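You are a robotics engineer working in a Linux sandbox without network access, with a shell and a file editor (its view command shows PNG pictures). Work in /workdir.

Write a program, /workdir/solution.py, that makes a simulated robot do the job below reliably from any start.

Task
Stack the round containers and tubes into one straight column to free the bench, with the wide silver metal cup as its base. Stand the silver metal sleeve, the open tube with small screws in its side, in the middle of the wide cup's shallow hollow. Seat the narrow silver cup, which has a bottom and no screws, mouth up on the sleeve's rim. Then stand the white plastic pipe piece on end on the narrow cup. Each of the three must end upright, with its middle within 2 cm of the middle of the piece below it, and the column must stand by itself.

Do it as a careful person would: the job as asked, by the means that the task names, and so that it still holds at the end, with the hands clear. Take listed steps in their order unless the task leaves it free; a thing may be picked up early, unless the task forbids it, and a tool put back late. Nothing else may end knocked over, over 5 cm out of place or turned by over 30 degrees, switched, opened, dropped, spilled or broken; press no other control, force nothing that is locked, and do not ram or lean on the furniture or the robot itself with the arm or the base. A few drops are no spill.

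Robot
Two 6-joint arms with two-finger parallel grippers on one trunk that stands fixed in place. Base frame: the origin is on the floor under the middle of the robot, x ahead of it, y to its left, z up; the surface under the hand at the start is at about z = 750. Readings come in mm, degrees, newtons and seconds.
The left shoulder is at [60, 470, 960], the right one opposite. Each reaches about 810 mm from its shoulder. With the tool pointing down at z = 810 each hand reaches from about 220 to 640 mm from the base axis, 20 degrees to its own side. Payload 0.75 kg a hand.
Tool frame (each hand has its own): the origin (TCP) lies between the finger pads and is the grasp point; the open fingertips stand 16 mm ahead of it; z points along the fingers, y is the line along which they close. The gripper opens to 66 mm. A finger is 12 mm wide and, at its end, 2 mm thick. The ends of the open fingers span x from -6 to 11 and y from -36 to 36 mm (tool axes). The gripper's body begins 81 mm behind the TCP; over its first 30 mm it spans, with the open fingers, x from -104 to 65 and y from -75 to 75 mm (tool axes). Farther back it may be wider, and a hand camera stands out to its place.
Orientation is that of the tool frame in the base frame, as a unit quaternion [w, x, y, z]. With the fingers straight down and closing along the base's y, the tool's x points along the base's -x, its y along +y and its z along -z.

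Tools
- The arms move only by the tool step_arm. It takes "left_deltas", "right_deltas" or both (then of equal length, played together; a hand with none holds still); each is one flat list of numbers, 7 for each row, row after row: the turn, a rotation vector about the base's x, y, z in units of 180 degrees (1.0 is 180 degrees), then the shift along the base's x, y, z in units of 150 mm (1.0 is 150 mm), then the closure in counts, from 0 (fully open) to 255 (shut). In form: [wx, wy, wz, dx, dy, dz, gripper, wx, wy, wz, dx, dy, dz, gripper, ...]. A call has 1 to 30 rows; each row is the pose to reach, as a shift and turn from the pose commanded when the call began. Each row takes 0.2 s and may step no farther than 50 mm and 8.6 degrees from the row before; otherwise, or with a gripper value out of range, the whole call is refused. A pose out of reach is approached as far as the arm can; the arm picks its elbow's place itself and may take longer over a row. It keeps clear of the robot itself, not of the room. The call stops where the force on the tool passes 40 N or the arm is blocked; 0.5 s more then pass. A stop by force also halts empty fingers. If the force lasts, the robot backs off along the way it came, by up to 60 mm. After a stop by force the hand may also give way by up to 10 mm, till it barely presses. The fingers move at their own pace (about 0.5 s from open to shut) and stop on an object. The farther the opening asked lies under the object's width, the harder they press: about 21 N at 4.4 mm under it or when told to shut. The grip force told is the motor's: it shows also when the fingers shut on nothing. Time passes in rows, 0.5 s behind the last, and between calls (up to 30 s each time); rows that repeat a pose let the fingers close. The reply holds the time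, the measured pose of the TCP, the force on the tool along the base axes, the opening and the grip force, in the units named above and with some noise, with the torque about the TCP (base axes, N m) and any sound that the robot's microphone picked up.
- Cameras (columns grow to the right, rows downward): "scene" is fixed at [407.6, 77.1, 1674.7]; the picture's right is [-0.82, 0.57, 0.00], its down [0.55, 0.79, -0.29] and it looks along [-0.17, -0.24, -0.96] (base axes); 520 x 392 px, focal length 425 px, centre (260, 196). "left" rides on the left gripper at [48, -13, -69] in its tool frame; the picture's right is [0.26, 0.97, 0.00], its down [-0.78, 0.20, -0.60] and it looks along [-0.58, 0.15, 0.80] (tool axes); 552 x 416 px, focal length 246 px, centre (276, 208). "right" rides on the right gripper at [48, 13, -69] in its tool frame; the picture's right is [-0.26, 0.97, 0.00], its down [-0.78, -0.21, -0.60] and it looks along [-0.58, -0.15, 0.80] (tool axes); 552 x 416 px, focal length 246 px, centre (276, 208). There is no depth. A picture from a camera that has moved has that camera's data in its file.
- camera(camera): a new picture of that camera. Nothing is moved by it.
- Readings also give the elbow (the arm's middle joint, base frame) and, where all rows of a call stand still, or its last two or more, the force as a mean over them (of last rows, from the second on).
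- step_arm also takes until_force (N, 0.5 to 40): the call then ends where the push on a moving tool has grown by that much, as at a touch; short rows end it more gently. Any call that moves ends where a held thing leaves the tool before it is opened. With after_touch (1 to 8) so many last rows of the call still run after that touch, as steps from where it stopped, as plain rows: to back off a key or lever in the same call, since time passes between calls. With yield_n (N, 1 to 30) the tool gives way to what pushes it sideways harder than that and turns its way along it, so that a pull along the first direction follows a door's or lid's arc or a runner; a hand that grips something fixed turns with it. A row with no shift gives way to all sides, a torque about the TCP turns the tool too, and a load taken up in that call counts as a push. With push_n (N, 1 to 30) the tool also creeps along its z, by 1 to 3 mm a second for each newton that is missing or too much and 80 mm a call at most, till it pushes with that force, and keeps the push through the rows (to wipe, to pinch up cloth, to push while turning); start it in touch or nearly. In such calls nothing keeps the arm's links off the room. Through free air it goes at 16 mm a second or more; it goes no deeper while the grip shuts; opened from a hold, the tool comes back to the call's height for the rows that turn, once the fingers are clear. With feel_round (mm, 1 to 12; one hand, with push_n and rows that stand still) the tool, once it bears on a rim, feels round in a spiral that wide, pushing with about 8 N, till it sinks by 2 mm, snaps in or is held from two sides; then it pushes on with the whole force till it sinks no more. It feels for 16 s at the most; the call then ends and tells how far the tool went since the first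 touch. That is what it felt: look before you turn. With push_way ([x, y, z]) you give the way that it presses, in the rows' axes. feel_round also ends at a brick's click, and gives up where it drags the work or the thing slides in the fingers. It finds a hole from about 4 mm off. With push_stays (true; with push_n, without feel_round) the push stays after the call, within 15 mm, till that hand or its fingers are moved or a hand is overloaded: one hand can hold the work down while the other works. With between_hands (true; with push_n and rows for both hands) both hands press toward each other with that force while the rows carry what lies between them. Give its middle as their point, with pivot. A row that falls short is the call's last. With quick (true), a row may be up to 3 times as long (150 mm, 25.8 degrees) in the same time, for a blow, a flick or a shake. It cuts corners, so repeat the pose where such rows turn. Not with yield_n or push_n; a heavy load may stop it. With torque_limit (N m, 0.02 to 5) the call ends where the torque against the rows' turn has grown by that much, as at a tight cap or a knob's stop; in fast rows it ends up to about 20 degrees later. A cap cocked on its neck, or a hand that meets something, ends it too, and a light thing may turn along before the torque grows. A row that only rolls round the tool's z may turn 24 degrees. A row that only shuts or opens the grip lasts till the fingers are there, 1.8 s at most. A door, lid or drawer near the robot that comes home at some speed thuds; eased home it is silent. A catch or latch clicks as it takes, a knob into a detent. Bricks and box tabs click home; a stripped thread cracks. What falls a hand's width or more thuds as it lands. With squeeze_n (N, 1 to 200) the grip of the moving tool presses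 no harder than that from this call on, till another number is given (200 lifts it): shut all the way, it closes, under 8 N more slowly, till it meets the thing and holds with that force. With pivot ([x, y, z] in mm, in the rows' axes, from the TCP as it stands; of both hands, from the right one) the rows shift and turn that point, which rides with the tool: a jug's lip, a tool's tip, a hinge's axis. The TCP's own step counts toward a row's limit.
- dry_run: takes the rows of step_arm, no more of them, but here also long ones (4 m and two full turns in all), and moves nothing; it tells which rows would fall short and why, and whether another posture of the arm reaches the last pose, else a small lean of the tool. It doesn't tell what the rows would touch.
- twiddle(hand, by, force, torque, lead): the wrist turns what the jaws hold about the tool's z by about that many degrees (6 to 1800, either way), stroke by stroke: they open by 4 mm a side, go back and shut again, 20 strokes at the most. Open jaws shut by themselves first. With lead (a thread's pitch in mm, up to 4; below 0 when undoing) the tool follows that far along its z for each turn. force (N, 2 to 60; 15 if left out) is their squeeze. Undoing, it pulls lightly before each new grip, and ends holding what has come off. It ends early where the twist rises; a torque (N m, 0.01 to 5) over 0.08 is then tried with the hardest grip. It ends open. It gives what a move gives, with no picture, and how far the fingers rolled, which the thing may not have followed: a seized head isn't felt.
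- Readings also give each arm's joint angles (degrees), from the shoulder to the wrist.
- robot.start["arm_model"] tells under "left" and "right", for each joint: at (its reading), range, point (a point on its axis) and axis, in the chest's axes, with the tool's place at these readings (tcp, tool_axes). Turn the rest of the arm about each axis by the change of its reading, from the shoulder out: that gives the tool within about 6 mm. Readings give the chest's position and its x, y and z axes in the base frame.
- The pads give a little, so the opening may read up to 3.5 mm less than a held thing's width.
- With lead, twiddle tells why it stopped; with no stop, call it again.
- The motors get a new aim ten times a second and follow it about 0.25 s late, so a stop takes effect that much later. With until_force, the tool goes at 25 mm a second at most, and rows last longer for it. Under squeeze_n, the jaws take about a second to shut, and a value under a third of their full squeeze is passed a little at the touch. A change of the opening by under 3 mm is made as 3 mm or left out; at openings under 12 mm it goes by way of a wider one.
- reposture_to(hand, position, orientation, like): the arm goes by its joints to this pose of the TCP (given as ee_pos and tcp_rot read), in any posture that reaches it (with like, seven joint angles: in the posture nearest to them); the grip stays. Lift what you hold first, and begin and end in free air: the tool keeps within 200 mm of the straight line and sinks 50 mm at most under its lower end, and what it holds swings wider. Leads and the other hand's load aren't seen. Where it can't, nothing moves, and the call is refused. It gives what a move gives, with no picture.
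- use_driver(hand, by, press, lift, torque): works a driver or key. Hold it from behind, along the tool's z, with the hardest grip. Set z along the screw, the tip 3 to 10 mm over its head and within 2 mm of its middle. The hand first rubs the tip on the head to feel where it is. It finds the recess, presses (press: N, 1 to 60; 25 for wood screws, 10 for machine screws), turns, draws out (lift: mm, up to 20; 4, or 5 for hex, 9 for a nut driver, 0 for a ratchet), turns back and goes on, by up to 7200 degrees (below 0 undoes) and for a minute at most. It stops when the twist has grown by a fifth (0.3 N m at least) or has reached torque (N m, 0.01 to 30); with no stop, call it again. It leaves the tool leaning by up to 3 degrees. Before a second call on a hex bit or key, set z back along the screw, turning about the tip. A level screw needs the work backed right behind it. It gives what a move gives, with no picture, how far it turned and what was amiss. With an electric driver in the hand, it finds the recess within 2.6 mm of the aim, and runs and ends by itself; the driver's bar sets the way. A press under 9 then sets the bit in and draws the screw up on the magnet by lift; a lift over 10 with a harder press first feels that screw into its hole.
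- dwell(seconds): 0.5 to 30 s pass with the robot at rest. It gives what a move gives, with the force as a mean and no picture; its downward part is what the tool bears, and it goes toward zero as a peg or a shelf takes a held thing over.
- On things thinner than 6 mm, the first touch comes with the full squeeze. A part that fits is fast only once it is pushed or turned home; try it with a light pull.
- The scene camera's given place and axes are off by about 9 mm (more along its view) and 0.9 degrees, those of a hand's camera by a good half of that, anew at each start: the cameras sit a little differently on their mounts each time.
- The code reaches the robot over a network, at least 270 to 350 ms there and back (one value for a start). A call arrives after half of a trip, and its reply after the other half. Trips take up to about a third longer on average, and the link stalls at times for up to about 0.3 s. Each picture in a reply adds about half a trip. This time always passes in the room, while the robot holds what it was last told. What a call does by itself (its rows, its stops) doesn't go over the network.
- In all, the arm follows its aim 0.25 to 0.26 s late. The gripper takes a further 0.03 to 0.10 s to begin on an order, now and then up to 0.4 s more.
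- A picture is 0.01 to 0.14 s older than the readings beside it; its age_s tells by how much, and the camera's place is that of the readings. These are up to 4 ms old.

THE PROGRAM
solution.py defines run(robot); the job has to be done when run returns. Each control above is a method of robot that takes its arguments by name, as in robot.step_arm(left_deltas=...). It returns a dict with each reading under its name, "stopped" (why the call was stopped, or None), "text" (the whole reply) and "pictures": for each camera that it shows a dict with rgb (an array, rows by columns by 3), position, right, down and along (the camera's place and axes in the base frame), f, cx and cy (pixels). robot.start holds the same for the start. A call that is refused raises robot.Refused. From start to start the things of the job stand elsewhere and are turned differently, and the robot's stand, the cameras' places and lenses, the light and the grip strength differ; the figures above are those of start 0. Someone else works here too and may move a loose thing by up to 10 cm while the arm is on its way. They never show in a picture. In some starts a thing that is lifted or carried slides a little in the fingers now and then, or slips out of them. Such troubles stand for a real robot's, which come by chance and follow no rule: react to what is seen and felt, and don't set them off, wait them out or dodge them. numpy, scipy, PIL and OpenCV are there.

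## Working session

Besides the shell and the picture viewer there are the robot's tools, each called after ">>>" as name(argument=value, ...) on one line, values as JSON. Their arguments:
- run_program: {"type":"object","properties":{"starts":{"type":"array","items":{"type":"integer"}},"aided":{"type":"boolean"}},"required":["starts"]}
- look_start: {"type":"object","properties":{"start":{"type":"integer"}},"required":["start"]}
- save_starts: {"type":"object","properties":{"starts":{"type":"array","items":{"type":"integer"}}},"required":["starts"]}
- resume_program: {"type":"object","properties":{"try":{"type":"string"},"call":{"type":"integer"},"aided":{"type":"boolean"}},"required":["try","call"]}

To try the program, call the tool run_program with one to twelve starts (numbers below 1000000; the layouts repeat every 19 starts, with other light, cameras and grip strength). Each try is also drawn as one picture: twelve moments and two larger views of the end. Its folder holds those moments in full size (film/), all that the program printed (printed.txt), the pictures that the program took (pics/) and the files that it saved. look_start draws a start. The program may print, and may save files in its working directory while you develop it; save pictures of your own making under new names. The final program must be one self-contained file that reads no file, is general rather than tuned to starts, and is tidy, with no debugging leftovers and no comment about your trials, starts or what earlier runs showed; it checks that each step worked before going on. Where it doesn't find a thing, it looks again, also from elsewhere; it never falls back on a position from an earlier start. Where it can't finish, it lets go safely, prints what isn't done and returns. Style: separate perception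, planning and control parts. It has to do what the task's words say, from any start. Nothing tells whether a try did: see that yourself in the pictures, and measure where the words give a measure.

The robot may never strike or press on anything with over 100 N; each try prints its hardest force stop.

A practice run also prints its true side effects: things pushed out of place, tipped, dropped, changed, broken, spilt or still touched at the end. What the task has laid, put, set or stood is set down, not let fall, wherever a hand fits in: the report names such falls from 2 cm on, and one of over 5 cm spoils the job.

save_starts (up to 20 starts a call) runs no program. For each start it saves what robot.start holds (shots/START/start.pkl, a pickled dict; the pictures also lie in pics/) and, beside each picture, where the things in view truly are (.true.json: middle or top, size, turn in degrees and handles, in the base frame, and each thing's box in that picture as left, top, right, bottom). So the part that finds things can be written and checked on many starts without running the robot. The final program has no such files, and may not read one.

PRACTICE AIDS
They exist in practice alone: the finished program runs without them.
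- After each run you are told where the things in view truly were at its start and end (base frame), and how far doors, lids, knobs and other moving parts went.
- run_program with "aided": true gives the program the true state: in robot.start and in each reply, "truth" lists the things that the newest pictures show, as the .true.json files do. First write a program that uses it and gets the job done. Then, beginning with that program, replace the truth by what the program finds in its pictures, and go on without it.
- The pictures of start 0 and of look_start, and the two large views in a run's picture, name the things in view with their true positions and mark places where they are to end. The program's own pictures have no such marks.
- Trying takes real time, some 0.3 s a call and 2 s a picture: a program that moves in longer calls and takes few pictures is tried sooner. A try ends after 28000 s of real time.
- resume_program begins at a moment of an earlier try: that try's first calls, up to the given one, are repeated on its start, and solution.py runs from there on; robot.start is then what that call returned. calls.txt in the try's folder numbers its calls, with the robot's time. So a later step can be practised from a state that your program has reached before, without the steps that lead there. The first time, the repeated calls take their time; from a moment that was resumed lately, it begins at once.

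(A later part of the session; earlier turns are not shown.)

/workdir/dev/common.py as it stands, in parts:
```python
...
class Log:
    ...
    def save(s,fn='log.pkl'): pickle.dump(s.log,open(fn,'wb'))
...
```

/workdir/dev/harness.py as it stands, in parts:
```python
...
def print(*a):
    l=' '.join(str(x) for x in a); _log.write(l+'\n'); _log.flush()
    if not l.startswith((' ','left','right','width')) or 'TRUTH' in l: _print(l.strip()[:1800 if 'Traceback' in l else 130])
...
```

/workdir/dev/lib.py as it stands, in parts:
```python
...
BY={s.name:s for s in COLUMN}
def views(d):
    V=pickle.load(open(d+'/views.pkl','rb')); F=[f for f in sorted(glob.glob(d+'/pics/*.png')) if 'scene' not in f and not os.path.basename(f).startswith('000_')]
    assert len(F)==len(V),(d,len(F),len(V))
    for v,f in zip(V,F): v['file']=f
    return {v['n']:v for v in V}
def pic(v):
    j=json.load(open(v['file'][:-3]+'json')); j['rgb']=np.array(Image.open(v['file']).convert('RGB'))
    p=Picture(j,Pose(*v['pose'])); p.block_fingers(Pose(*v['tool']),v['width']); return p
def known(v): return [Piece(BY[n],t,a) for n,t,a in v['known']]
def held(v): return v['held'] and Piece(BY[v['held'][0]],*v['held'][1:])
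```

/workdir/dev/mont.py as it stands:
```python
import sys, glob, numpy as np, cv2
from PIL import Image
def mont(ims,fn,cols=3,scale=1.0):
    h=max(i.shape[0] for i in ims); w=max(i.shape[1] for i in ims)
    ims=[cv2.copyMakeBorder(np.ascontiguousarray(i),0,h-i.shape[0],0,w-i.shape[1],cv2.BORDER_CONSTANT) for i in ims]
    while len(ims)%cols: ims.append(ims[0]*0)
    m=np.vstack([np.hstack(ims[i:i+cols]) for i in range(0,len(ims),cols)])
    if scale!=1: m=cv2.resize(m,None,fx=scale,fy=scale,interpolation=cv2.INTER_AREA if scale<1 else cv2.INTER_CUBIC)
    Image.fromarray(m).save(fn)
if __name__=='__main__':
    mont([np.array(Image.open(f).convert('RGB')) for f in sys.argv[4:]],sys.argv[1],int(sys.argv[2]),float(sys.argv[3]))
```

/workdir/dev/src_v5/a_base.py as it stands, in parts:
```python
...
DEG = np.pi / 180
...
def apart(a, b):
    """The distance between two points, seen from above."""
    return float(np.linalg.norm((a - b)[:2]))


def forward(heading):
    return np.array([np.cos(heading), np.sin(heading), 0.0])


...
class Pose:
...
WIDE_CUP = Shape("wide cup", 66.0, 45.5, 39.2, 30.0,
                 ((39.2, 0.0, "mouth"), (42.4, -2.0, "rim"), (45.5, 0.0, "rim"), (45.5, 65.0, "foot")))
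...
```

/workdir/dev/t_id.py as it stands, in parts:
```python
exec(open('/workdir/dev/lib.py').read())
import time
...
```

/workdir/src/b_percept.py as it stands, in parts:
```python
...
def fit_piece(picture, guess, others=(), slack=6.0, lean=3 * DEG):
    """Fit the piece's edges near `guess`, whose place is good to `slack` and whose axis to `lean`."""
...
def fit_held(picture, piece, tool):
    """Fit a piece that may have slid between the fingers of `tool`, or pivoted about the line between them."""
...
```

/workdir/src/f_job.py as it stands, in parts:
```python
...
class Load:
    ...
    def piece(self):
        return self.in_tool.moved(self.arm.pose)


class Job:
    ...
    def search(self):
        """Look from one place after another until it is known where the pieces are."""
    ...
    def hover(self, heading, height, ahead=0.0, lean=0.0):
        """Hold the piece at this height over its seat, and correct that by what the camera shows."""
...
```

>>> run_program(starts=[28,31,32,33,34,35,36,37,38,39,40,41], aided=true)

```text
start 28: the program ran to its end; ended at 239 s after 121 calls; force stops 0; side effects: none; picture: runs/028_start28/film.png
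truly, at the start (base frame, mm): metal sleeve middle [431.0, -188.0, 781.0], turned 18.0 degrees; wide metal cup middle [497.0, -16.0, 783.0], turned 76.0 degrees; narrow metal cup middle [334.0, 160.0, 776.0], turned -108.0 degrees; pipe offcut middle [393.0, -48.0, 787.0], turned -2.0 degrees; trimmed brush middle [636.0, -184.0, 869.0], turned 21.0 degrees; trimmed brush middle [635.0, -185.0, 835.0], turned -16.0 degrees; trimmed brush middle [636.0, -187.0, 801.0], turned -53.0 degrees; rough brush middle [646.0, -369.0, 911.0], turned 60.0 degrees; trimmed brush middle [635.0, -188.0, 767.0], turned -90.0 degrees; rough brush middle [644.0, -370.0, 865.0], turned 10.0 degrees; rough brush middle [642.0, -371.0, 819.0], turned -40.0 degrees
truly, at the end (base frame, mm): metal sleeve middle [496.0, -18.0, 817.0], turned -23.0 degrees; wide metal cup middle [497.0, -16.0, 783.0], turned 76.0 degrees; narrow metal cup middle [497.0, -17.0, 874.0], turned -156.0 degrees; pipe offcut middle [497.0, -17.0, 891.0], turned 2.0 degrees; rough brush middle [646.0, -369.0, 911.0], turned 60.0 degrees; rough brush middle [644.0, -370.0, 865.0], turned 10.0 degrees; cardboard sheet middle [570.0, 423.0, 752.0], turned -90.0 degrees
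truly, parts that move: rear set screw turns from 0 (shut) to 360 (open) degrees: 0 at the start, 0 to 0 on the way, 0 at the end; front set screw turns from 0 (shut) to 360 (open) degrees: 0 at the start, 0 to 0 on the way, 0 at the end; clamp screw turns from 0 (shut) to 180 (open) degrees: 180 at the start, 180 to 180 on the way, 180 at the end
The sleeve stands 2 mm from the middle of the wide cup.
The narrow cup stands 1 mm from the middle of the sleeve.
The pipe piece stands 1 mm from the middle of the narrow cup.
calls 121 clock 238.8 cpu 30

start 31: the program ran to its end; ended at 213 s after 122 calls; force stops 0; side effects: none; picture: runs/028_start31/film.png
truly, at the start (base frame, mm): metal sleeve middle [348.0, -179.0, 781.0], turned -148.0 degrees; wide metal cup middle [336.0, -17.0, 783.0], turned -21.0 degrees; narrow metal cup middle [473.0, 26.0, 776.0], turned 113.0 degrees; pipe offcut middle [358.0, 108.0, 787.0], turned 143.0 degrees; front set screw middle [329.0, -149.0, 790.0], turned to 0.0 degrees (shut 0.0, open 360.0); trimmed brush middle [586.0, -134.0, 869.0], turned 21.0 degrees; rough brush middle [596.0, -319.0, 911.0], turned 60.0 degrees; trimmed brush middle [585.0, -135.0, 835.0], turned -16.0 degrees; rough brush middle [594.0, -320.0, 865.0], turned 10.0 degrees; trimmed brush middle [586.0, -137.0, 801.0], turned -53.0 degrees; rough brush middle [592.0, -321.0, 819.0], turned -40.0 degrees; trimmed brush middle [585.0, -138.0, 767.0], turned -90.0 degrees; rough brush middle [589.0, -322.0, 773.0], turned -90.0 degrees
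truly, at the end (base frame, mm): metal sleeve middle [336.0, -17.0, 817.0], turned 175.0 degrees; wide metal cup middle [336.0, -17.0, 783.0], turned -21.0 degrees; narrow metal cup middle [335.0, -17.0, 874.0], turned 109.0 degrees; pipe offcut middle [335.0, -17.0, 891.0], turned 154.0 degrees; rough brush middle [596.0, -319.0, 911.0], turned 60.0 degrees; rough brush middle [594.0, -320.0, 865.0], turned 10.0 degrees; cardboard sheet middle [520.0, 473.0, 752.0], turned -90.0 degrees; rough brush middle [592.0, -321.0, 819.0], turned -40.0 degrees
truly, parts that move: front set screw turns from 0 (shut) to 360 (open) degrees: 0 at the start, 0 to 0 on the way, 0 at the end; rear set screw turns from 0 (shut) to 360 (open) degrees: 0 at the start, 0 to 0 on the way, 0 at the end
The sleeve stands 0 mm from the middle of the wide cup.
The narrow cup stands 1 mm from the middle of the sleeve.
The pipe piece stands 0 mm from the middle of the narrow cup.
calls 122 clock 213.3 cpu 22

start 32: the program ran to its end; ended at 209 s after 118 calls; force stops 0; side effects: none; picture: runs/028_start32/film.png
truly, at the start (base frame, mm): metal sleeve middle [289.0, -230.0, 781.0], turned 145.0 degrees; wide metal cup middle [382.0, -120.0, 783.0], turned -169.0 degrees; narrow metal cup middle [312.0, 108.0, 776.0], turned -137.0 degrees; pipe offcut middle [351.0, 6.0, 787.0], turned 13.0 degrees; front set screw middle [309.0, -201.0, 790.0], turned to 0.0 degrees (shut 0.0, open 360.0); trimmed brush middle [586.0, -234.0, 869.0], turned 21.0 degrees; trimmed brush middle [585.0, -235.0, 835.0], turned -16.0 degrees; rough brush middle [596.0, -419.0, 911.0], turned 60.0 degrees; trimmed brush middle [586.0, -237.0, 801.0], turned -53.0 degrees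; rough brush middle [594.0, -420.0, 865.0], turned 10.0 degrees; trimmed brush middle [585.0, -238.0, 767.0], turned -90.0 degrees; rough brush middle [592.0, -421.0, 819.0], turned -40.0 degrees; small spanner middle [650.0, 218.0, 752.0], turned -89.0 degrees; rough brush middle [589.0, -422.0, 773.0], turned -90.0 degrees; cardboard sheet middle [520.0, 373.0, 752.0], turned -90.0 degrees; foam box lid middle [764.0, 37.0, 851.0], turned -92.0 degrees
truly, at the end (base frame, mm): metal sleeve middle [383.0, -121.0, 817.0], turned 145.0 degrees; wide metal cup middle [382.0, -120.0, 783.0], turned -169.0 degrees; narrow metal cup middle [384.0, -121.0, 874.0], turned -174.0 degrees; pipe offcut middle [385.0, -121.0, 891.0], turned 31.0 degrees; rear set screw middle [363.0, -150.0, 826.0], turned to 0.0 degrees (shut 0.0, open 360.0); rough brush middle [596.0, -419.0, 911.0], turned 60.0 degrees; rough brush middle [594.0, -420.0, 865.0], turned 10.0 degrees; cardboard sheet middle [520.0, 373.0, 752.0], turned -90.0 degrees; trimmed brush middle [586.0, -234.0, 869.0], turned 21.0 degrees; rough brush middle [592.0, -421.0, 819.0], turned -40.0 degrees; trimmed brush middle [585.0, -235.0, 835.0], turned -16.0 degrees; rough brush middle [589.0, -422.0, 773.0], turned -90.0 degrees; trimmed brush middle [586.0, -237.0, 801.0], turned -53.0 degrees
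truly, parts that move: front set screw turns from 0 (shut) to 360 (open) degrees: 0 at the start, 0 to 0 on the way, 0 at the end; rear set screw turns from 0 (shut) to 360 (open) degrees: 0 at the start, 0 to 0 on the way, 0 at the end
The sleeve stands 2 mm from the middle of the wide cup.
The narrow cup stands 1 mm from the middle of the sleeve.
The pipe piece stands 1 mm from the middle of the narrow cup.
calls 118 clock 209.0 cpu 25

start 33: the program ran to its end; ended at 231 s after 122 calls; force stops 0; side effects: none; picture: runs/028_start33/film.png
truly, at the start (base frame, mm): metal sleeve middle [502.0, -215.0, 781.0], turned 14.0 degrees; wide metal cup middle [340.0, -55.0, 783.0], turned 98.0 degrees; narrow metal cup middle [419.0, 174.0, 776.0], turned -160.0 degrees; pipe offcut middle [433.0, 86.0, 787.0], turned -175.0 degrees; fibre wad middle [583.0, -662.0, 754.0]; fibre wad middle [593.0, -613.0, 754.0]; matted fibre clump middle [631.0, -689.0, 757.0], turned -90.0 degrees; matted fibre clump middle [630.0, -633.0, 761.0], turned -90.0 degrees; fibre wad middle [642.0, -736.0, 756.0]; cardboard sheet middle [570.0, 423.0, 752.0], turned -90.0 degrees
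truly, at the end (base frame, mm): metal sleeve middle [339.0, -57.0, 817.0], turned 0.0 degrees; wide metal cup middle [340.0, -55.0, 783.0], turned 98.0 degrees; narrow metal cup middle [339.0, -56.0, 874.0], turned 151.0 degrees; pipe offcut middle [339.0, -57.0, 891.0], turned 159.0 degrees; rough brush middle [646.0, -369.0, 911.0], turned 60.0 degrees; rough brush middle [644.0, -370.0, 865.0], turned 10.0 degrees; cardboard sheet middle [570.0, 423.0, 752.0], turned -90.0 degrees
truly, parts that move: rear set screw turns from 0 (shut) to 360 (open) degrees: 0 at the start, 0 to 0 on the way, 0 at the end; front set screw turns from 0 (shut) to 360 (open) degrees: 0 at the start, 0 to 0 on the way, 0 at the end; tare key slides from 0 (shut) to 2 (open) mm: -0 at the start, -0 to -0 on the way, -0 at the end
[43] TRUTH moved narrow metal cup [419.0, 174.0, 776.0] [371.0, 167.0, 776.0] tilt 0
[44] TRUTH moved narrow metal cup [371.0, 167.0, 776.0] [344.0, 163.0, 776.0] tilt 0
Looking again: the narrow cup is not where it was.
The sleeve stands 2 mm from the middle of the wide cup.
The narrow cup stands 1 mm from the middle of the sleeve.
The pipe piece stands 0 mm from the middle of the narrow cup.
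calls 122 clock 230.4 cpu 25

start 34: the program ran to its end; ended at 274 s after 142 calls; force stops 0; side effects: none; picture: runs/028_start34/film.png
truly, at the start (base frame, mm): metal sleeve middle [290.0, -211.0, 781.0], turned 167.0 degrees; wide metal cup middle [447.0, -95.0, 783.0], turned -23.0 degrees; narrow metal cup middle [473.0, 75.0, 776.0], turned -61.0 degrees; pipe offcut middle [324.0, 55.0, 787.0], turned 128.0 degrees; front set screw middle [298.0, -177.0, 790.0], turned to 0.0 degrees (shut 0.0, open 360.0); trimmed brush middle [586.0, -184.0, 869.0], turned 21.0 degrees; trimmed brush middle [585.0, -185.0, 835.0], turned -16.0 degrees; rough brush middle [596.0, -369.0, 911.0], turned 60.0 degrees; trimmed brush middle [586.0, -187.0, 801.0], turned -53.0 degrees; rough brush middle [594.0, -370.0, 865.0], turned 10.0 degrees; trimmed brush middle [585.0, -188.0, 767.0], turned -90.0 degrees; rough brush middle [592.0, -371.0, 819.0], turned -40.0 degrees; clamp screw middle [722.0, -337.0, 1052.0], turned to 180.0 degrees (shut 0.0, open 180.0)
truly, at the end (base frame, mm): metal sleeve middle [448.0, -95.0, 817.0], turned 163.0 degrees; wide metal cup middle [447.0, -95.0, 783.0], turned -23.0 degrees; narrow metal cup middle [450.0, -98.0, 874.0], turned -34.0 degrees; pipe offcut middle [450.0, -98.0, 891.0], turned 111.0 degrees; rough brush middle [596.0, -369.0, 911.0], turned 60.0 degrees; rough brush middle [594.0, -370.0, 865.0], turned 10.0 degrees; rear set screw middle [437.0, -129.0, 826.0], turned to 0.0 degrees (shut 0.0, open 360.0); cardboard sheet middle [520.0, 423.0, 752.0], turned -90.0 degrees; rough brush middle [592.0, -371.0, 819.0], turned -40.0 degrees; trimmed brush middle [586.0, -184.0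, 869.0], turned 21.0 degrees; rough brush middle [589.0, -372.0, 773.0], turned -90.0 degrees
truly, parts that move: front set screw turns from 0 (shut) to 360 (open) degrees: 0 at the start, 0 to 0 on the way, 0 at the end; clamp screw turns from 0 (shut) to 180 (open) degrees: 180 at the start, 180 to 180 on the way, 180 at the end; rear set screw turns from 0 (shut) to 360 (open) degrees: 0 at the start, 0 to 0 on the way, 0 at the end
Looking again: the wide cup is not to be seen under the sleeve.
[50] TRUTH moved narrow metal cup [473.0, 75.0, 776.0] [425.0, 115.0, 776.0] tilt 0
[51] TRUTH moved narrow metal cup [425.0, 115.0, 776.0] [404.0, 132.0, 776.0] tilt 0
Looking again: the narrow cup is not where it was.
The sleeve stands 1 mm from the middle of the wide cup.
The narrow cup stands 2 mm from the middle of the sleeve.
The pipe piece stands 2 mm from the middle of the narrow cup.
calls 142 clock 273.3 cpu 30

start 35: the program ran to its end; ended at 377 s after 199 calls; force stops 0; side effects: none; picture: runs/028_start35/film.png
truly, at the start (base frame, mm): metal sleeve middle [384.0, -198.0, 781.0], turned -6.0 degrees; wide metal cup middle [456.0, -99.0, 783.0], turned 169.0 degrees; narrow metal cup middle [394.0, 191.0, 776.0], turned -54.0 degrees; pipe offcut middle [294.0, 212.0, 787.0], turned 28.0 degrees; rear set screw middle [388.0, -163.0, 790.0], turned to 0.0 degrees (shut 0.0, open 360.0); trimmed brush middle [586.0, -134.0, 869.0], turned 21.0 degrees; trimmed brush middle [585.0, -135.0, 835.0], turned -16.0 degrees; trimmed brush middle [586.0, -137.0, 801.0], turned -53.0 degrees; rough brush middle [596.0, -319.0, 911.0], turned 60.0 degrees; trimmed brush middle [585.0, -138.0, 767.0], turned -90.0 degrees; rough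 brush middle [594.0, -320.0, 865.0], turned 10.0 degrees; small spanner middle [649.0, 318.0, 752.0], turned -89.0 degrees
truly, at the end (base frame, mm): metal sleeve middle [456.0, -98.0, 817.0], turned -30.0 degrees; wide metal cup middle [456.0, -99.0, 783.0], turned 169.0 degrees; narrow metal cup middle [459.0, -98.0, 874.0], turned -107.0 degrees; pipe offcut middle [458.0, -97.0, 891.0], turned -11.0 degrees; rough brush middle [596.0, -319.0, 911.0], turned 60.0 degrees; front set screw middle [439.0, -129.0, 826.0], turned to 0.0 degrees (shut 0.0, open 360.0); rough brush middle [594.0, -320.0, 865.0], turned 10.0 degrees; cardboard sheet middle [520.0, 473.0, 752.0], turned -90.0 degrees; rough brush middle [592.0, -321.0, 819.0], turned -40.0 degrees
truly, parts that move: rear set screw turns from 0 (shut) to 360 (open) degrees: 0 at the start, 0 to 0 on the way, 0 at the end; front set screw turns from 0 (shut) to 360 (open) degrees: 0 at the start, 0 to 0 on the way, 0 at the end; clamp screw turns from 0 (shut) to 180 (open) degrees: 180 at the start, 180 to 180 on the way, 180 at the end
Looking again: the wide cup is not to be seen under the sleeve.
The sleeve stands 1 mm from the middle of the wide cup.
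The narrow cup stands 1 mm from the middle of the sleeve.
The pipe piece stands 0 mm from the middle of the narrow cup.
calls 199 clock 376.6 cpu 38

start 36: the program ran to its end; ended at 258 s after 135 calls; force stops 0; side effects: none; picture: runs/028_start36/film.png
truly, at the start (base frame, mm): metal sleeve middle [334.0, -92.0, 781.0], turned -128.0 degrees; wide metal cup middle [447.0, -27.0, 783.0], turned 172.0 degrees; narrow metal cup middle [472.0, 83.0, 776.0], turned -37.0 degrees; pipe offcut middle [375.0, 156.0, 787.0], turned -45.0 degrees; cardboard sheet middle [520.0, 423.0, 752.0], turned -90.0 degrees; trimmed brush middle [586.0, -184.0, 869.0], turned 21.0 degrees; small spanner middle [649.0, 268.0, 752.0], turned -89.0 degrees; trimmed brush middle [585.0, -185.0, 835.0], turned -16.0 degrees; trimmed brush middle [586.0, -187.0, 801.0], turned -53.0 degrees
truly, at the end (base frame, mm): metal sleeve middle [446.0, -25.0, 817.0], turned -93.0 degrees; wide metal cup middle [447.0, -27.0, 783.0], turned 172.0 degrees; narrow metal cup middle [446.0, -26.0, 874.0], turned -76.0 degrees; pipe offcut middle [446.0, -26.0, 891.0], turned -72.0 degrees; rough brush middle [596.0, -369.0, 911.0], turned 60.0 degrees; rough brush middle [594.0, -370.0, 865.0], turned 10.0 degrees; cardboard sheet middle [520.0, 423.0, 752.0], turned -90.0 degrees; rough brush middle [592.0, -371.0, 819.0], turned -40.0 degrees; trimmed brush middle [586.0, -184.0, 869.0], turned 21.0 degrees; rough brush middle [589.0, -372.0, 773.0], turned -90.0 degrees
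truly, parts that move: front set screw turns from 0 (shut) to 360 (open) degrees: 0 at the start, 0 to 0 on the way, 0 at the end; rear set screw turns from 0 (shut) to 360 (open) degrees: 0 at the start, 0 to 0 on the way, 0 at the end
Looking again: the pipe piece is not where it was.
[127] TRUTH moved narrow metal cup [443.0, -25.0, 874.0] [447.0, -26.0, 874.0] tilt 0
The sleeve stands 2 mm from the middle of the wide cup.
The narrow cup stands 2 mm from the middle of the sleeve.
The pipe piece stands 3 mm from the middle of the narrow cup.
calls 135 clock 257.8 cpu 31

start 37: the program ran to its end; ended at 238 s after 132 calls; force stops 0; side effects: none; picture: runs/028_start37/film.png
truly, at the start (base frame, mm): metal sleeve middle [301.0, -143.0, 781.0], turned -40.0 degrees; wide metal cup middle [300.0, -28.0, 783.0], turned -57.0 degrees; narrow metal cup middle [303.0, 207.0, 776.0], turned -65.0 degrees; pipe offcut middle [346.0, 116.0, 787.0], turned -34.0 degrees; front set screw middle [278.0, -170.0, 790.0], turned to 0.0 degrees (shut 0.0, open 360.0); trimmed brush middle [536.0, -134.0, 869.0], turned 21.0 degrees; trimmed brush middle [535.0, -135.0, 835.0], turned -16.0 degrees; small spanner middle [599.0, 318.0, 752.0], turned -89.0 degrees; cardboard sheet middle [470.0, 473.0, 752.0], turned -90.0 degrees; trimmed brush middle [536.0, -137.0, 801.0], turned -53.0 degrees; foam box lid middle [714.0, 137.0, 851.0], turned -92.0 degrees; rough brush middle [546.0, -319.0, 911.0], turned 60.0 degrees; trimmed brush middle [535.0, -138.0, 767.0], turned -90.0 degrees; rough brush middle [544.0, -320.0, 865.0], turned 10.0 degrees; foam box middle [714.0, 137.0, 797.0], turned -92.0 degrees; rough brush middle [542.0, -321.0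, 819.0], turned -40.0 degrees
truly, at the end (base frame, mm): metal sleeve middle [300.0, -29.0, 817.0], turned -33.0 degrees; wide metal cup middle [300.0, -28.0, 783.0], turned -57.0 degrees; narrow metal cup middle [300.0, -29.0, 874.0], turned -35.0 degrees; pipe offcut middle [300.0, -28.0, 891.0], turned -56.0 degrees; rough brush middle [546.0, -319.0, 911.0], turned 60.0 degrees; rough brush middle [544.0, -320.0, 865.0], turned 10.0 degrees; cardboard sheet middle [470.0, 473.0, 752.0], turned -90.0 degrees; rough brush middle [542.0, -321.0, 819.0], turned -40.0 degrees; front set screw middle [281.0, -58.0, 826.0], turned to 0.0 degrees (shut 0.0, open 360.0); rough brush middle [539.0, -322.0, 773.0], turned -90.0 degrees; fibre wad middle [493.0, -563.0, 754.0]; trimmed brush middle [536.0, -134.0, 869.0], turned 21.0 degrees; fibre wad middle [531.0, -522.0, 755.0]; clamp screw middle [672.0, -287.0, 1052.0], turned to 180.0 degrees (shut 0.0, open 180.0)
truly, parts that move: front set screw turns from 0 (shut) to 360 (open) degrees: 0 at the start, 0 to 0 on the way, 0 at the end; rear set screw turns from 0 (shut) to 360 (open) degrees: 0 at the start, 0 to 0 on the way, 0 at the end; clamp screw turns from 0 (shut) to 180 (open) degrees: 180 at the start, 180 to 180 on the way, 180 at the end
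[50] TRUTH moved narrow metal cup [303.0, 207.0, 776.0] [260.0, 166.0, 776.0] tilt 0
Looking again: the narrow cup is not where it was.
[121] TRUTH moved narrow metal cup [299.0, -27.0, 874.0] [296.0, -24.0, 874.0] tilt 0
The sleeve stands 0 mm from the middle of the wide cup.
The narrow cup stands 0 mm from the middle of the sleeve.
The pipe piece stands 0 mm from the middle of the narrow cup.
calls 132 clock 237.3 cpu 25

start 38: the program ran to its end; ended at 265 s after 147 calls; force stops 0; side effects: none; picture: runs/028_start38/film.png
truly, at the start (base frame, mm): metal sleeve middle [354.0, -311.0, 781.0], turned -118.0 degrees; wide metal cup middle [314.0, -79.0, 783.0], turned -104.0 degrees; narrow metal cup middle [372.0, 149.0, 776.0], turned -161.0 degrees; pipe offcut middle [434.0, -2.0, 787.0], turned -21.0 degrees; rough brush middle [596.0, -369.0, 911.0], turned 60.0 degrees; rough brush middle [594.0, -370.0, 865.0], turned 10.0 degrees; rough brush middle [592.0, -371.0, 819.0], turned -40.0 degrees; trimmed brush middle [586.0, -184.0, 869.0], turned 21.0 degrees; clamp screw middle [722.0, -337.0, 1052.0], turned to 180.0 degrees (shut 0.0, open 180.0); trimmed brush middle [585.0, -185.0, 835.0], turned -16.0 degrees; rough brush middle [589.0, -372.0, 773.0], turned -90.0 degrees; trimmed brush middle [586.0, -187.0, 801.0], turned -53.0 degrees; trimmed brush middle [585.0, -188.0, 767.0], turned -90.0 degrees; dark fibre wad middle [785.0, -455.0, 1001.0]; fibre wad middle [663.0, -519.0, 779.0]; rough brush middle [768.0, -542.0, 1013.0], turned -70.0 degrees
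truly, at the end (base frame, mm): metal sleeve middle [314.0, -78.0, 817.0], turned -73.0 degrees; wide metal cup middle [314.0, -79.0, 783.0], turned -104.0 degrees; narrow metal cup middle [312.0, -79.0, 874.0], turned 152.0 degrees; pipe offcut middle [313.0, -79.0, 891.0], turned -30.0 degrees; rough brush middle [596.0, -369.0, 911.0], turned 60.0 degrees; front set screw middle [280.0, -88.0, 826.0], turned to 0.0 degrees (shut 0.0, open 360.0); rough brush middle [594.0, -370.0, 865.0], turned 10.0 degrees; cardboard sheet middle [520.0, 423.0, 752.0], turned -90.0 degrees; rough brush middle [592.0, -371.0, 819.0], turned -40.0 degrees; trimmed brush middle [586.0, -184.0, 869.0], turned 21.0 degrees; rough brush middle [589.0, -372.0, 773.0], turned -90.0 degrees
truly, parts that move: clamp screw turns from 0 (shut) to 180 (open) degrees: 180 at the start, 180 to 180 on the way, 180 at the end; front set screw turns from 0 (shut) to 360 (open) degrees: 0 at the start, 0 to 0 on the way, 0 at the end; rear set screw turns from 0 (shut) to 360 (open) degrees: 0 at the start, 0 to 0 on the way, 0 at the end
[12] TRUTH moved metal sleeve [354.0, -311.0, 781.0] [286.0, -345.0, 781.0] tilt 0
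[13] TRUTH moved metal sleeve [286.0, -345.0, 781.0] [268.0, -355.0, 781.0] tilt 0
Looking again: the sleeve is not where it was.
The sleeve stands 0 mm from the middle of the wide cup.
The narrow cup stands 1 mm from the middle of the sleeve.
The pipe piece stands 1 mm from the middle of the narrow cup.
calls 147 clock 264.6 cpu 30

start 39: the program ran to its end; ended at 237 s after 122 calls; force stops 0; side effects: none; picture: runs/028_start39/film.png
truly, at the start (base frame, mm): metal sleeve middle [392.0, -281.0, 781.0], turned -166.0 degrees; wide metal cup middle [401.0, -62.0, 783.0], turned 145.0 degrees; narrow metal cup middle [464.0, 145.0, 776.0], turned -173.0 degrees; pipe offcut middle [329.0, 115.0, 787.0], turned 43.0 degrees; rough brush middle [596.0, -319.0, 911.0], turned 60.0 degrees; front set screw middle [383.0, -247.0, 790.0], turned to 0.0 degrees (shut 0.0, open 360.0); rough brush middle [594.0, -320.0, 865.0], turned 10.0 degrees; trimmed brush middle [586.0, -134.0, 869.0], turned 21.0 degrees; rough brush middle [592.0, -321.0, 819.0], turned -40.0 degrees; trimmed brush middle [585.0, -135.0, 835.0], turned -16.0 degrees; clamp screw middle [722.0, -287.0, 1052.0], turned to 180.0 degrees (shut 0.0, open 180.0); trimmed brush middle [586.0, -137.0, 801.0], turned -53.0 degrees; rough brush middle [589.0, -322.0, 773.0], turned -90.0 degrees; trimmed brush middle [585.0, -138.0, 767.0], turned -90.0 degrees; fibre wad middle [663.0, -469.0, 779.0]; fibre wad middle [581.0, -522.0, 755.0]
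truly, at the end (base frame, mm): metal sleeve middle [402.0, -62.0, 817.0], turned 171.0 degrees; wide metal cup middle [401.0, -62.0, 783.0], turned 145.0 degrees; narrow metal cup middle [402.0, -62.0, 874.0], turned -160.0 degrees; pipe offcut middle [402.0, -61.0, 891.0], turned -3.0 degrees; rough brush middle [596.0, -319.0, 911.0], turned 60.0 degrees; rough brush middle [594.0, -320.0, 865.0], turned 10.0 degrees; rear set screw middle [396.0, -97.0, 826.0], turned to 0.0 degrees (shut 0.0, open 360.0); rough brush middle [592.0, -321.0, 819.0], turned -40.0 degrees; cardboard sheet middle [520.0, 473.0, 752.0], turned -90.0 degrees; rough brush middle [589.0, -322.0, 773.0], turned -90.0 degrees; fibre wad middle [543.0, -563.0, 754.0]
truly, parts that move: front set screw turns from 0 (shut) to 360 (open) degrees: 0 at the start, 0 to 0 on the way, 0 at the end; clamp screw turns from 0 (shut) to 180 (open) degrees: 180 at the start, 180 to 180 on the way, 180 at the end; rear set screw turns from 0 (shut) to 360 (open) degrees: 0 at the start, 0 to 0 on the way, 0 at the end
[112] TRUTH moved narrow metal cup [401.0, -63.0, 874.0] [397.0, -64.0, 874.0] tilt 0
The sleeve stands 0 mm from the middle of the wide cup.
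The narrow cup stands 0 mm from the middle of the sleeve.
The pipe piece stands 0 mm from the middle of the narrow cup.
calls 122 clock 236.5 cpu 24

start 40: the program ran to its end; ended at 259 s after 132 calls; force stops 0; side effects: none; picture: runs/028_start40/film.png
truly, at the start (base frame, mm): metal sleeve middle [331.0, -159.0, 781.0], turned -176.0 degrees; wide metal cup middle [471.0, 69.0, 783.0], turned 176.0 degrees; narrow metal cup middle [414.0, 185.0, 776.0], turned -89.0 degrees; pipe offcut middle [321.0, 46.0, 787.0], turned 24.0 degrees; front set screw middle [328.0, -124.0, 790.0], turned to 0.0 degrees (shut 0.0, open 360.0); trimmed brush middle [586.0, -134.0, 869.0], turned 21.0 degrees; trimmed brush middle [585.0, -135.0, 835.0], turned -16.0 degrees; trimmed brush middle [586.0, -137.0, 801.0], turned -53.0 degrees; rough brush middle [596.0, -319.0, 911.0], turned 60.0 degrees; trimmed brush middle [585.0, -138.0, 767.0], turned -90.0 degrees; rough brush middle [594.0, -320.0, 865.0], turned 10.0 degrees; small spanner middle [649.0, 318.0, 752.0], turned -89.0 degrees; rough brush middle [592.0, -321.0, 819.0], turned -40.0 degrees; foam box lid middle [764.0, 137.0, 851.0], turned -92.0 degrees; cardboard sheet middle [520.0, 473.0, 752.0], turned -90.0 degrees; rough brush middle [589.0, -322.0, 773.0], turned -90.0 degrees
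truly, at the end (base frame, mm): metal sleeve middle [472.0, 68.0, 817.0], turned -108.0 degrees; wide metal cup middle [471.0, 69.0, 783.0], turned 176.0 degrees; narrow metal cup middle [472.0, 69.0, 874.0], turned -105.0 degrees; pipe offcut middle [472.0, 69.0, 891.0], turned 29.0 degrees; rough brush middle [596.0, -319.0, 911.0], turned 60.0 degrees; cardboard sheet middle [520.0, 473.0, 752.0], turned -90.0 degrees; rough brush middle [594.0, -320.0, 865.0], turned 10.0 degrees; front set screw middle [438.0, 79.0, 826.0], turned to 0.0 degrees (shut 0.0, open 360.0); rough brush middle [592.0, -321.0, 819.0], turned -40.0 degrees
truly, parts that move: front set screw turns from 0 (shut) to 360 (open) degrees: 0 at the start, 0 to 0 on the way, 0 at the end; rear set screw turns from 0 (shut) to 360 (open) degrees: 0 at the start, 0 to 0 on the way, 0 at the end
[12] TRUTH moved metal sleeve [331.0, -159.0, 781.0] [276.0, -144.0, 781.0] tilt 0
Looking again: the sleeve is not where it was.
The sleeve stands 1 mm from the middle of the wide cup.
The narrow cup stands 1 mm from the middle of the sleeve.
The pipe piece stands 0 mm from the middle of the narrow cup.
calls 132 clock 258.9 cpu 32

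start 41: the program ran to its end; ended at 220 s after 117 calls; force stops 0; side effects: none; picture: runs/028_start41/film.png
truly, at the start (base frame, mm): metal sleeve middle [306.0, -192.0, 781.0], turned 39.0 degrees; wide metal cup middle [422.0, -20.0, 783.0], turned -119.0 degrees; narrow metal cup middle [394.0, 213.0, 776.0], turned 177.0 degrees; pipe offcut middle [385.0, 116.0, 787.0], turned -57.0 degrees; rear set screw middle [284.0, -164.0, 790.0], turned to 0.0 degrees (shut 0.0, open 360.0); trimmed brush middle [586.0, -134.0, 869.0], turned 21.0 degrees; trimmed brush middle [585.0, -135.0, 835.0], turned -16.0 degrees; trimmed brush middle [586.0, -137.0, 801.0], turned -53.0 degrees; rough brush middle [596.0, -319.0, 911.0], turned 60.0 degrees; trimmed brush middle [585.0, -138.0, 767.0], turned -90.0 degrees; rough brush middle [594.0, -320.0, 865.0], turned 10.0 degrees
truly, at the end (base frame, mm): metal sleeve middle [422.0, -20.0, 817.0], turned -9.0 degrees; wide metal cup middle [422.0, -20.0, 783.0], turned -119.0 degrees; narrow metal cup middle [422.0, -19.0, 874.0], turned -157.0 degrees; pipe offcut middle [422.0, -20.0, 891.0], turned -88.0 degrees; rough brush middle [596.0, -319.0, 911.0], turned 60.0 degrees; rough brush middle [594.0, -320.0, 865.0], turned 10.0 degrees; cardboard sheet middle [520.0, 473.0, 752.0], turned -90.0 degrees; rough brush middle [592.0, -321.0, 819.0], turned -40.0 degrees; rough brush middle [589.0, -322.0, 773.0], turned -90.0 degrees
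truly, parts that move: rear set screw turns from 0 (shut) to 360 (open) degrees: 0 at the start, 0 to 0 on the way, 0 at the end; front set screw turns from 0 (shut) to 360 (open) degrees: 0 at the start, 0 to 0 on the way, 0 at the end; clamp screw turns from 0 (shut) to 180 (open) degrees: 180 at the start, 180 to 180 on the way, 180 at the end
[107] TRUTH moved narrow metal cup [420.0, -19.0, 874.0] [417.0, -16.0, 874.0] tilt 0
The sleeve stands 0 mm from the middle of the wide cup.
The narrow cup stands 1 mm from the middle of the sleeve.
The pipe piece stands 1 mm from the middle of the narrow cup.
calls 117 clock 220.0 cpu 24
```

```bash
cd /workdir; for s in 34 35; do grep -v "fit sleeve d=8\|fit sleeve d=9" runs/028_start$s/log.txt | grep -B8 -A9 "not to be seen" | cut -c1-190; echo; done; grep -B7 -A3 "Looking" runs/028_start36/log.txt | cut -c1-190; grep -n "^left\|^right\|seat\|width" runs/028_start35/log.txt | cut -c1-120
```

```text
   [27] settle r err [ 0.49 -0.78 -0.8 ] lead [-1.    1.    1.   -1.   -1.   -0.73]
   [28] fit sleeve d=74 slack 1.5 top [441.29 -93.54 883.78] shift [ 0.36  0.32 -0.17] axis [ 0.51  0.65 57.29] m0.70 b0.78 seen0.86
   [28] fit sleeve d=74 slack 1.5 top [441.33 -93.54 883.77] shift [-0.21 -0.1   0.57] axis [ 0.56  0.66 57.29] m0.68 b0.80 seen0.86
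   [28] fit sleeve d=76 slack 1.5 top [442.4  -92.63 883.26] shift [ 0.14  0.31 -0.11] axis [ 1.5   1.84 57.25] m0.50 b0.64 seen0.85
   [28] fit sleeve d=74 slack 1.5 top [441.18 -93.65 883.7 ] shift [-0.26 -0.14  0.67] axis [ 0.22  0.17 57.3 ] m0.79 b0.57 seen0.85
   [28] fit sleeve d=76 slack 1.5 top [442.78 -92.65 883.38] shift [-0.21 -0.22  0.6 ] axis [ 2.78  2.04 57.19] m0.43 b0.45 seen0.85
   [28] fit wide cup d=135 slack 4.0 top [439.8  -96.23 812.23] shift [-0.08 -3.41 -1.6 ] axis [-0.18  0.33 57.29] m0.62 b0.21 seen0.39
   [28] fit wide cup d=144 slack 12.0 top [438.41 -97.95 802.77] shift [ -1.48  -5.13 -11.06] axis [-0.13  0.41 57.29] m0.44 b0.19 seen0.35
Looking again: the wide cup is not to be seen under the sleeve.
   [30] fit sleeve d=74 slack 1.5 top [442.29 -93.53 896.37] shift [ 0.06 -0.   -0.  ] axis [ 0.19  0.25 57.29] m0.70 b0.79 seen0.86
   [30] fit sleeve d=74 slack 1.5 top [442.31 -93.53 896.37] shift [0.08 0.   0.74] axis [ 0.22  0.25 57.29] m0.68 b0.80 seen0.86
   [30] fit sleeve d=74 slack 1.5 top [441.9  -93.88 896.55] shift [-0.24 -0.28  1.09] axis [-0.16 -0.21 57.3 ] m0.77 b0.64 seen0.85
   [30] fit sleeve d=76 slack 1.5 top [443.48 -92.64 895.83] shift [-0.08 -0.03  0.06] axis [ 1.32  1.32 57.27] m0.47 b0.61 seen0.85
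   [30] fit sleeve d=71 slack 1.5 top [439.03 -95.26 897.66] shift [0.06 0.53 0.09] axis [-2.81 -1.42 57.21] m0.57 b0.37 seen0.82
   [32] fit sleeve d=74 slack 1.5 top [393.22 -27.49 904.94] shift [-0.47 -0.2   0.15] axis [-0.33 -0.22 57.29] m0.75 b0.59 seen0.85
   [32] fit sleeve d=74 slack 1.5 top [393.36 -27.4  904.86] shift [-0.33 -0.11  0.81] axis [-0.23 -0.12 57.3 ] m0.72 b0.63 seen0.85
   [32] fit sleeve d=74 slack 1.5 top [393.25 -27.62 904.99] shift [-0.35 -0.26  0.35] axis [-0.27 -0.38 57.29] m0.80 b0.57 seen0.85
   [32] fit sleeve d=76 slack 1.5 top [394.91 -26.4  904.28] shift [-0.12 -0.03  0.08] axis [ 1.27  1.07 57.27] m0.44 b0.60 seen0.85

   [30] fit wide cup d=201 slack 4.0 top [ 464.22 -100.29  814.1 ] shift [-1.08 -0.99 -0.3 ] axis [ 0.68 -0.38 57.29] m0.58 b0.60 seen1.00
      absorb wide cup True [-1.08 -0.99 -0.31] [0.38 0.68] chi2 2.0 -> [465.29 -99.48 814.18]
   [32] settle r err [1.4  1.51 1.74] lead [-1.  1.  1. -1. -1. -1.]
   [33] settle r err [ 0.98  0.7  -1.29] lead [ 1. -1.  1. -1. -1.  1.]
   [34] settle r err [-0.77 -1.88 -2.08] lead [ 1. -1.  1. -1. -1.  1.]
   [35] settle r err [-0.95  0.75  1.69] lead [ 1.    1.   -1.    1.    1.    0.33]
   [36] fit wide cup d=140 slack 4.0 top [ 466.42 -100.11  812.1 ] shift [ 1.13 -0.63 -2.07] axis [ 0.16  1.18 57.28] m0.55 b0.42 seen0.58
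   [36] fit wide cup d=144 slack 12.0 top [ 467.44 -100.58  808.04] shift [ 2.15 -1.1  -6.14] axis [ 0.21  0.97 57.29] m0.42 b0.34 seen0.58
Looking again: the wide cup is not to be seen under the sleeve.
   [40] fit wide cup d=204 slack 4.0 top [465.23 -98.91 814.61] shift [-0.06  0.56  0.43] axis [ 0.25  0.18 57.29] m0.60 b0.75 seen1.00
      absorb wide cup True [-0.06  0.56  0.43] [-0.18  0.25] chi2 0.7 -> [465.41 -99.44 814.25]
   [42] settle r err [0.44 0.25 0.53] lead [-1.  1.  1.  1. -1. -1.]
   [43] fit wide cup d=140 slack 4.0 top [ 465.8  -100.18  814.19] shift [ 0.39 -0.74 -0.06] axis [ 0.15  0.11 57.3 ] m0.69 b0.60 seen0.60
      absorb wide cup True [ 0.39 -0.74 -0.06] [-0.11  0.15] chi2 0.7 -> [465.46 -99.42 814.19]
   [43] settle r err [-0.29  0.57 -4.51] lead [-1.  1.  1.  1. -1. -1.]
   [44] settle r err [ 0.17 -0.16  0.45] lead [-1.  1. -1.  1.  1. -1.]
   [45] fit wide cup d=146 slack 4.0 top [466.2  -99.82 812.28] shift [ 0.73 -0.41 -1.92] axis [ 0.08  1.21 57.28] m0.60 b0.45 seen0.58
      absorb wide cup True [ 0.73 -0.41 -1.92] [-1.21  0.08] chi2 3.4 -> [465.51 -99.34 814.31]

      absorb pipe piece True [-0.28 -0.44  0.79] [ 0.03 -0.24] chi2 2.1 -> [371.17 157.7  823.96]
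   [88] settle l err [-0.29 -0.4   0.14] lead [-1.  1. -1. -1. -1.  1.]
   [90] settle l err [ 0.19 -0.51  1.33] lead [-1.  1. -1. -1. -1.  1.]
   [91] fit pipe piece d=83 slack 4.0 top [369.9  157.98 823.59] shift [-1.28  0.28 -0.37] axis [-0.34 -0.02 57.29] m0.13 b0.64 seen1.00
   [91] fit pipe piece d=83 slack 12.0 top [370.   158.   823.52] shift [-1.17  0.3  -0.44] axis [-0.27 -0.02 57.3 ] m0.13 b0.61 seen1.00
   [94] identify pipe piece d=158 [370.84 158.01 823.7 ] [-0. -0.  1.] m0.75 b0.72 seen1.00 ('off', array([-4.09,  2.05, -0.8 ]))
      absorb pipe piece True [ 0.   -0.   -0.27] [ 0.06 -0.11] chi2 0.1 -> [370.78 157.85 823.91]
Looking again: the pipe piece is not where it was.
   [96] fit narrow cup d=217 slack 4.6 top [443.8  -25.2  898.34] shift [ 0.39  0.36 -0.58] axis [ 0.05  0.16 57.3 ] m0.78 b0.73 seen1.00
      absorb narrow cup True [ 0.39  0.36 -0.58] [-0.16  0.05] chi2 0.3 -> [443.4  -25.55 898.95]
   [98] identify pipe piece d=239 [371.54 157.26 822.8 ] [ 0. -0.  1.] m0.86 b0.79 seen1.00 ('off', array([-3.49,  1.34, -1.7 ]))
17:right 14.999999999999998 49.03889249435516 False 0.2987296499953441 1.4660765716752369 4.92907374382143
22:right 14.999999999999998 49.02651713275185 False 0.3846179933476684 1.4660765716752369 6.803982744950277
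40:width 54.2 held [ 0.95  0.   -6.15] [-0.26  0.   -0.97]
110:left 10.0 -28.78070413182733 False 8.357127643209106 None 7.263249087997918
113:left 10.0 -29.16224671670445 False 8.36107893589334 None 7.263249087997918
126:width 61.4 held [ 2.85 -0.   -3.99] [-0.17  0.   -0.99]
132:   seat [300.  -50.  748.8] -65.22485943116808 0.0
153:right 14.999999999999998 50.348167535443366 False 0.3099287966227301 None 9.15871176625455
156:right 14.999999999999998 50.34740259706814 False 0.30931436957437664 None 9.15871176625455
171:width 61.2 held [ 0.81 -0.   -5.84] [-0.26 -0.   -0.97]
212:left 10.0 -37.266480047303894 False 8.309401280197392 None 9.15871176625455
215:left 10.0 -37.23976467041177 False 8.309278412147487 None 9.15871176625455
234:width 48.7 held [ 0.54  0.   -5.49] [-0.17  0.   -0.98]
240:   seat [300.   -50.   748.87] -65.22485943116808 0.0
261:right 20.0 50.09077922976462 False 0.382204159184361 None 9.15871176625455
264:right 20.0 50.08484028828985 False 0.38216892773761124 None 9.15871176625455
278:width 48.7 held [-0.51  0.   -5.89] [-0.34  0.   -0.94]
```

```bash
cd /workdir; cat > dev/ovm.py <<'EOF'
import sys
from PIL import Image
ims=[Image.open('/workdir/runs/%s/ov_%03d.jpg'%(a.split(':')[0],int(a.split(':')[1]))) for a in sys.argv[1:]]
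W,H=ims[0].size; c=min(len(ims),2 if len(ims)<=4 else 3); m=Image.new('RGB',(c*W,-(-len(ims)//c)*H))
for i,im in enumerate(ims): m.paste(im,(i%c*W,i//c*H))
m.save('/workdir/dev/m.png')
EOF
python dev/ovm.py 028_start34:28 028_start35:36 028_start36:91 028_start35:43 && echo ok
```

```text
ok
```

View /workdir/dev/m.png

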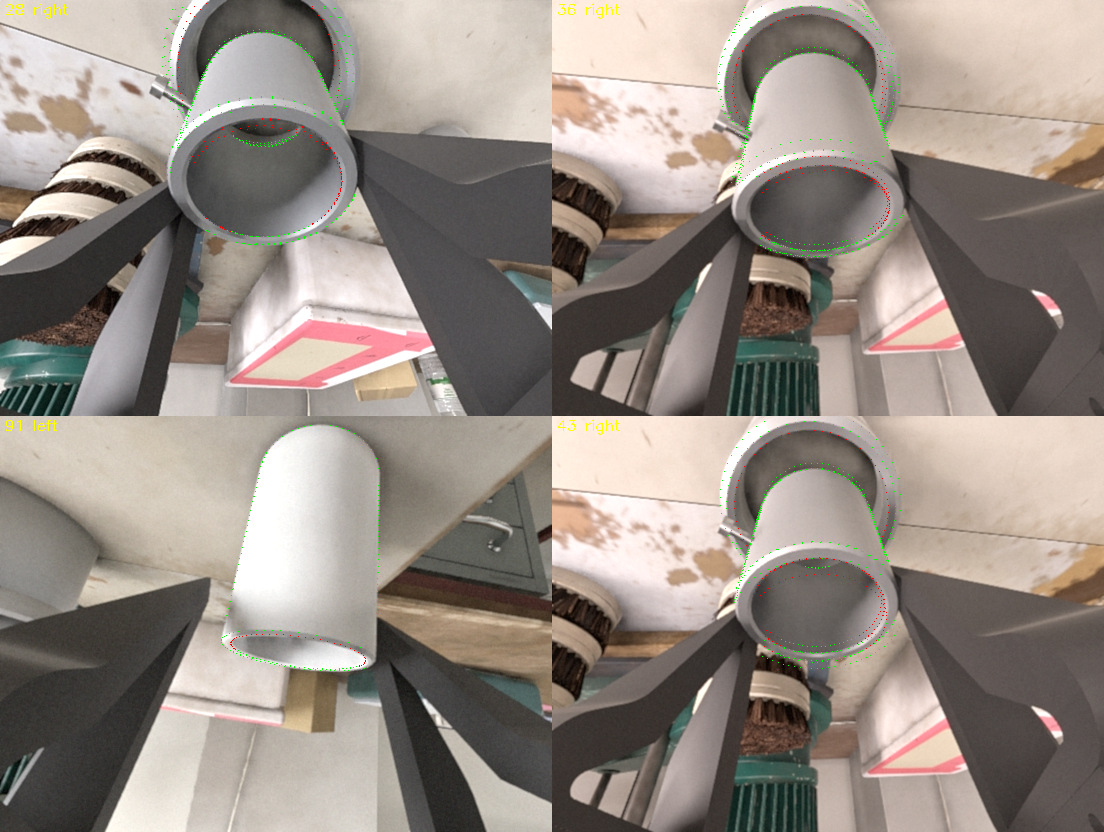

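```bash
cd /workdir; export OMP_NUM_THREADS=1 OPENBLAS_NUM_THREADS=1; cat > dev/t_hover.py <<'EOF'
exec(open('/workdir/dev/lib.py').read())
import re
rng=np.random.default_rng(0); R=[]
W2=replace(WIDE_CUP,rings=WIDE_CUP.rings+((39.2,30.0,'inside'),))
for d in sorted(glob.glob('/workdir/runs/02[1578]_*')):
    V=views(d); log=open(d+'/log.txt').read()
    for n,v in V.items():
        h=held(v)
        if not h: continue
        m=re.search(r'\[%d\] fit (wide cup|sleeve|narrow cup) d=1\d\d slack 4'%n,log)
        if not m or BY[m[1]] is h.shape: continue
        K=known(v); b=[k for k in K if k.shape is BY[m[1]]][0]
        if apart(b.top,h.foot)>15: continue
        p=pic(v); hs=fit_held(p,h,Pose(*v['tool'])); h=hs.piece if hs else h
        o=[k for k in K if k is not b]+[h]
        for name,sh in [(m[1],b.shape)]+[('wide+floor',W2)]*(b.shape is WIDE_CUP):
            bb=replace(b,shape=sh); s=fit_piece(p,bb,o,4.0,1.5*DEG)
            if s: R.append((name,0,d[-12:],n,s.mouth,s.body,s.seen,s.is_clear,*(s.piece.top-b.top)))
            for i in range(3):
                g=replace(bb,top=b.top+rng.uniform(12,60)*forward(rng.uniform(0,6.3))); s=fit_piece(p,g,o,4.0,1.5*DEG)
                if s: R.append((name,1,d[-12:],n,s.mouth,s.body,s.seen,s.is_clear,*(s.piece.top-g.top)))
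pickle.dump(R,open('/tmp/hover.pkl','wb'))
for name in ('wide cup','wide+floor','sleeve','narrow cup'):
    for neg in (0,1):
        A=np.array([r[4:] for r in R if r[0]==name and r[1]==neg],float)
        if len(A):
            q=(0,5,25,50) if not neg else (100,99,95,50)
            print(name,'neg' if neg else 'pos',len(A),'clear %.2f'%A[:,3].mean(),'mouth',np.percentile(A[:,0],q),'body',np.percentile(A[:,1],q),'sum',np.percentile(A[:,0]+A[:,1],q)/2,'rms',np.sqrt((A[:,4:]**2).mean(0)))
EOF
time python dev/t_hover.py
```

```text
wide cup pos 54 clear 0.96 mouth [0.36 0.52 0.66 0.79] body [0.21 0.44 0.69 0.77] sum [0.41 0.53 0.66 0.77] rms [0.61 0.82 0.92]
wide cup neg 147 clear 0.00 mouth [0.37 0.29 0.18 0.06] body [0.31 0.29 0.2  0.07] sum [0.29 0.26 0.2  0.07] rms [2.65 2.51 2.44]
wide+floor pos 54 clear 1.00 mouth [0.37 0.51 0.66 0.79] body [0.59 0.63 0.72 0.79] sum [0.56 0.59 0.68 0.77] rms [0.56 0.51 0.61]
wide+floor neg 156 clear 0.00 mouth [0.52 0.34 0.22 0.05] body [0.41 0.27 0.23 0.07] sum [0.32 0.28 0.19 0.06] rms [2.45 2.56 2.55]
narrow cup pos 25 clear 0.96 mouth [0.4  0.56 0.94 0.98] body [0.39 0.59 0.72 0.79] sum [0.39 0.62 0.81 0.87] rms [0.54 0.49 0.75]
narrow cup neg 73 clear 0.00 mouth [0.24 0.24 0.21 0.06] body [0.39 0.33 0.24 0.08] sum [0.25 0.23 0.17 0.08] rms [2.52 2.64 2.2 ]
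real	0m56.020s
user	0m54.906s
sys	0m0.399s
```

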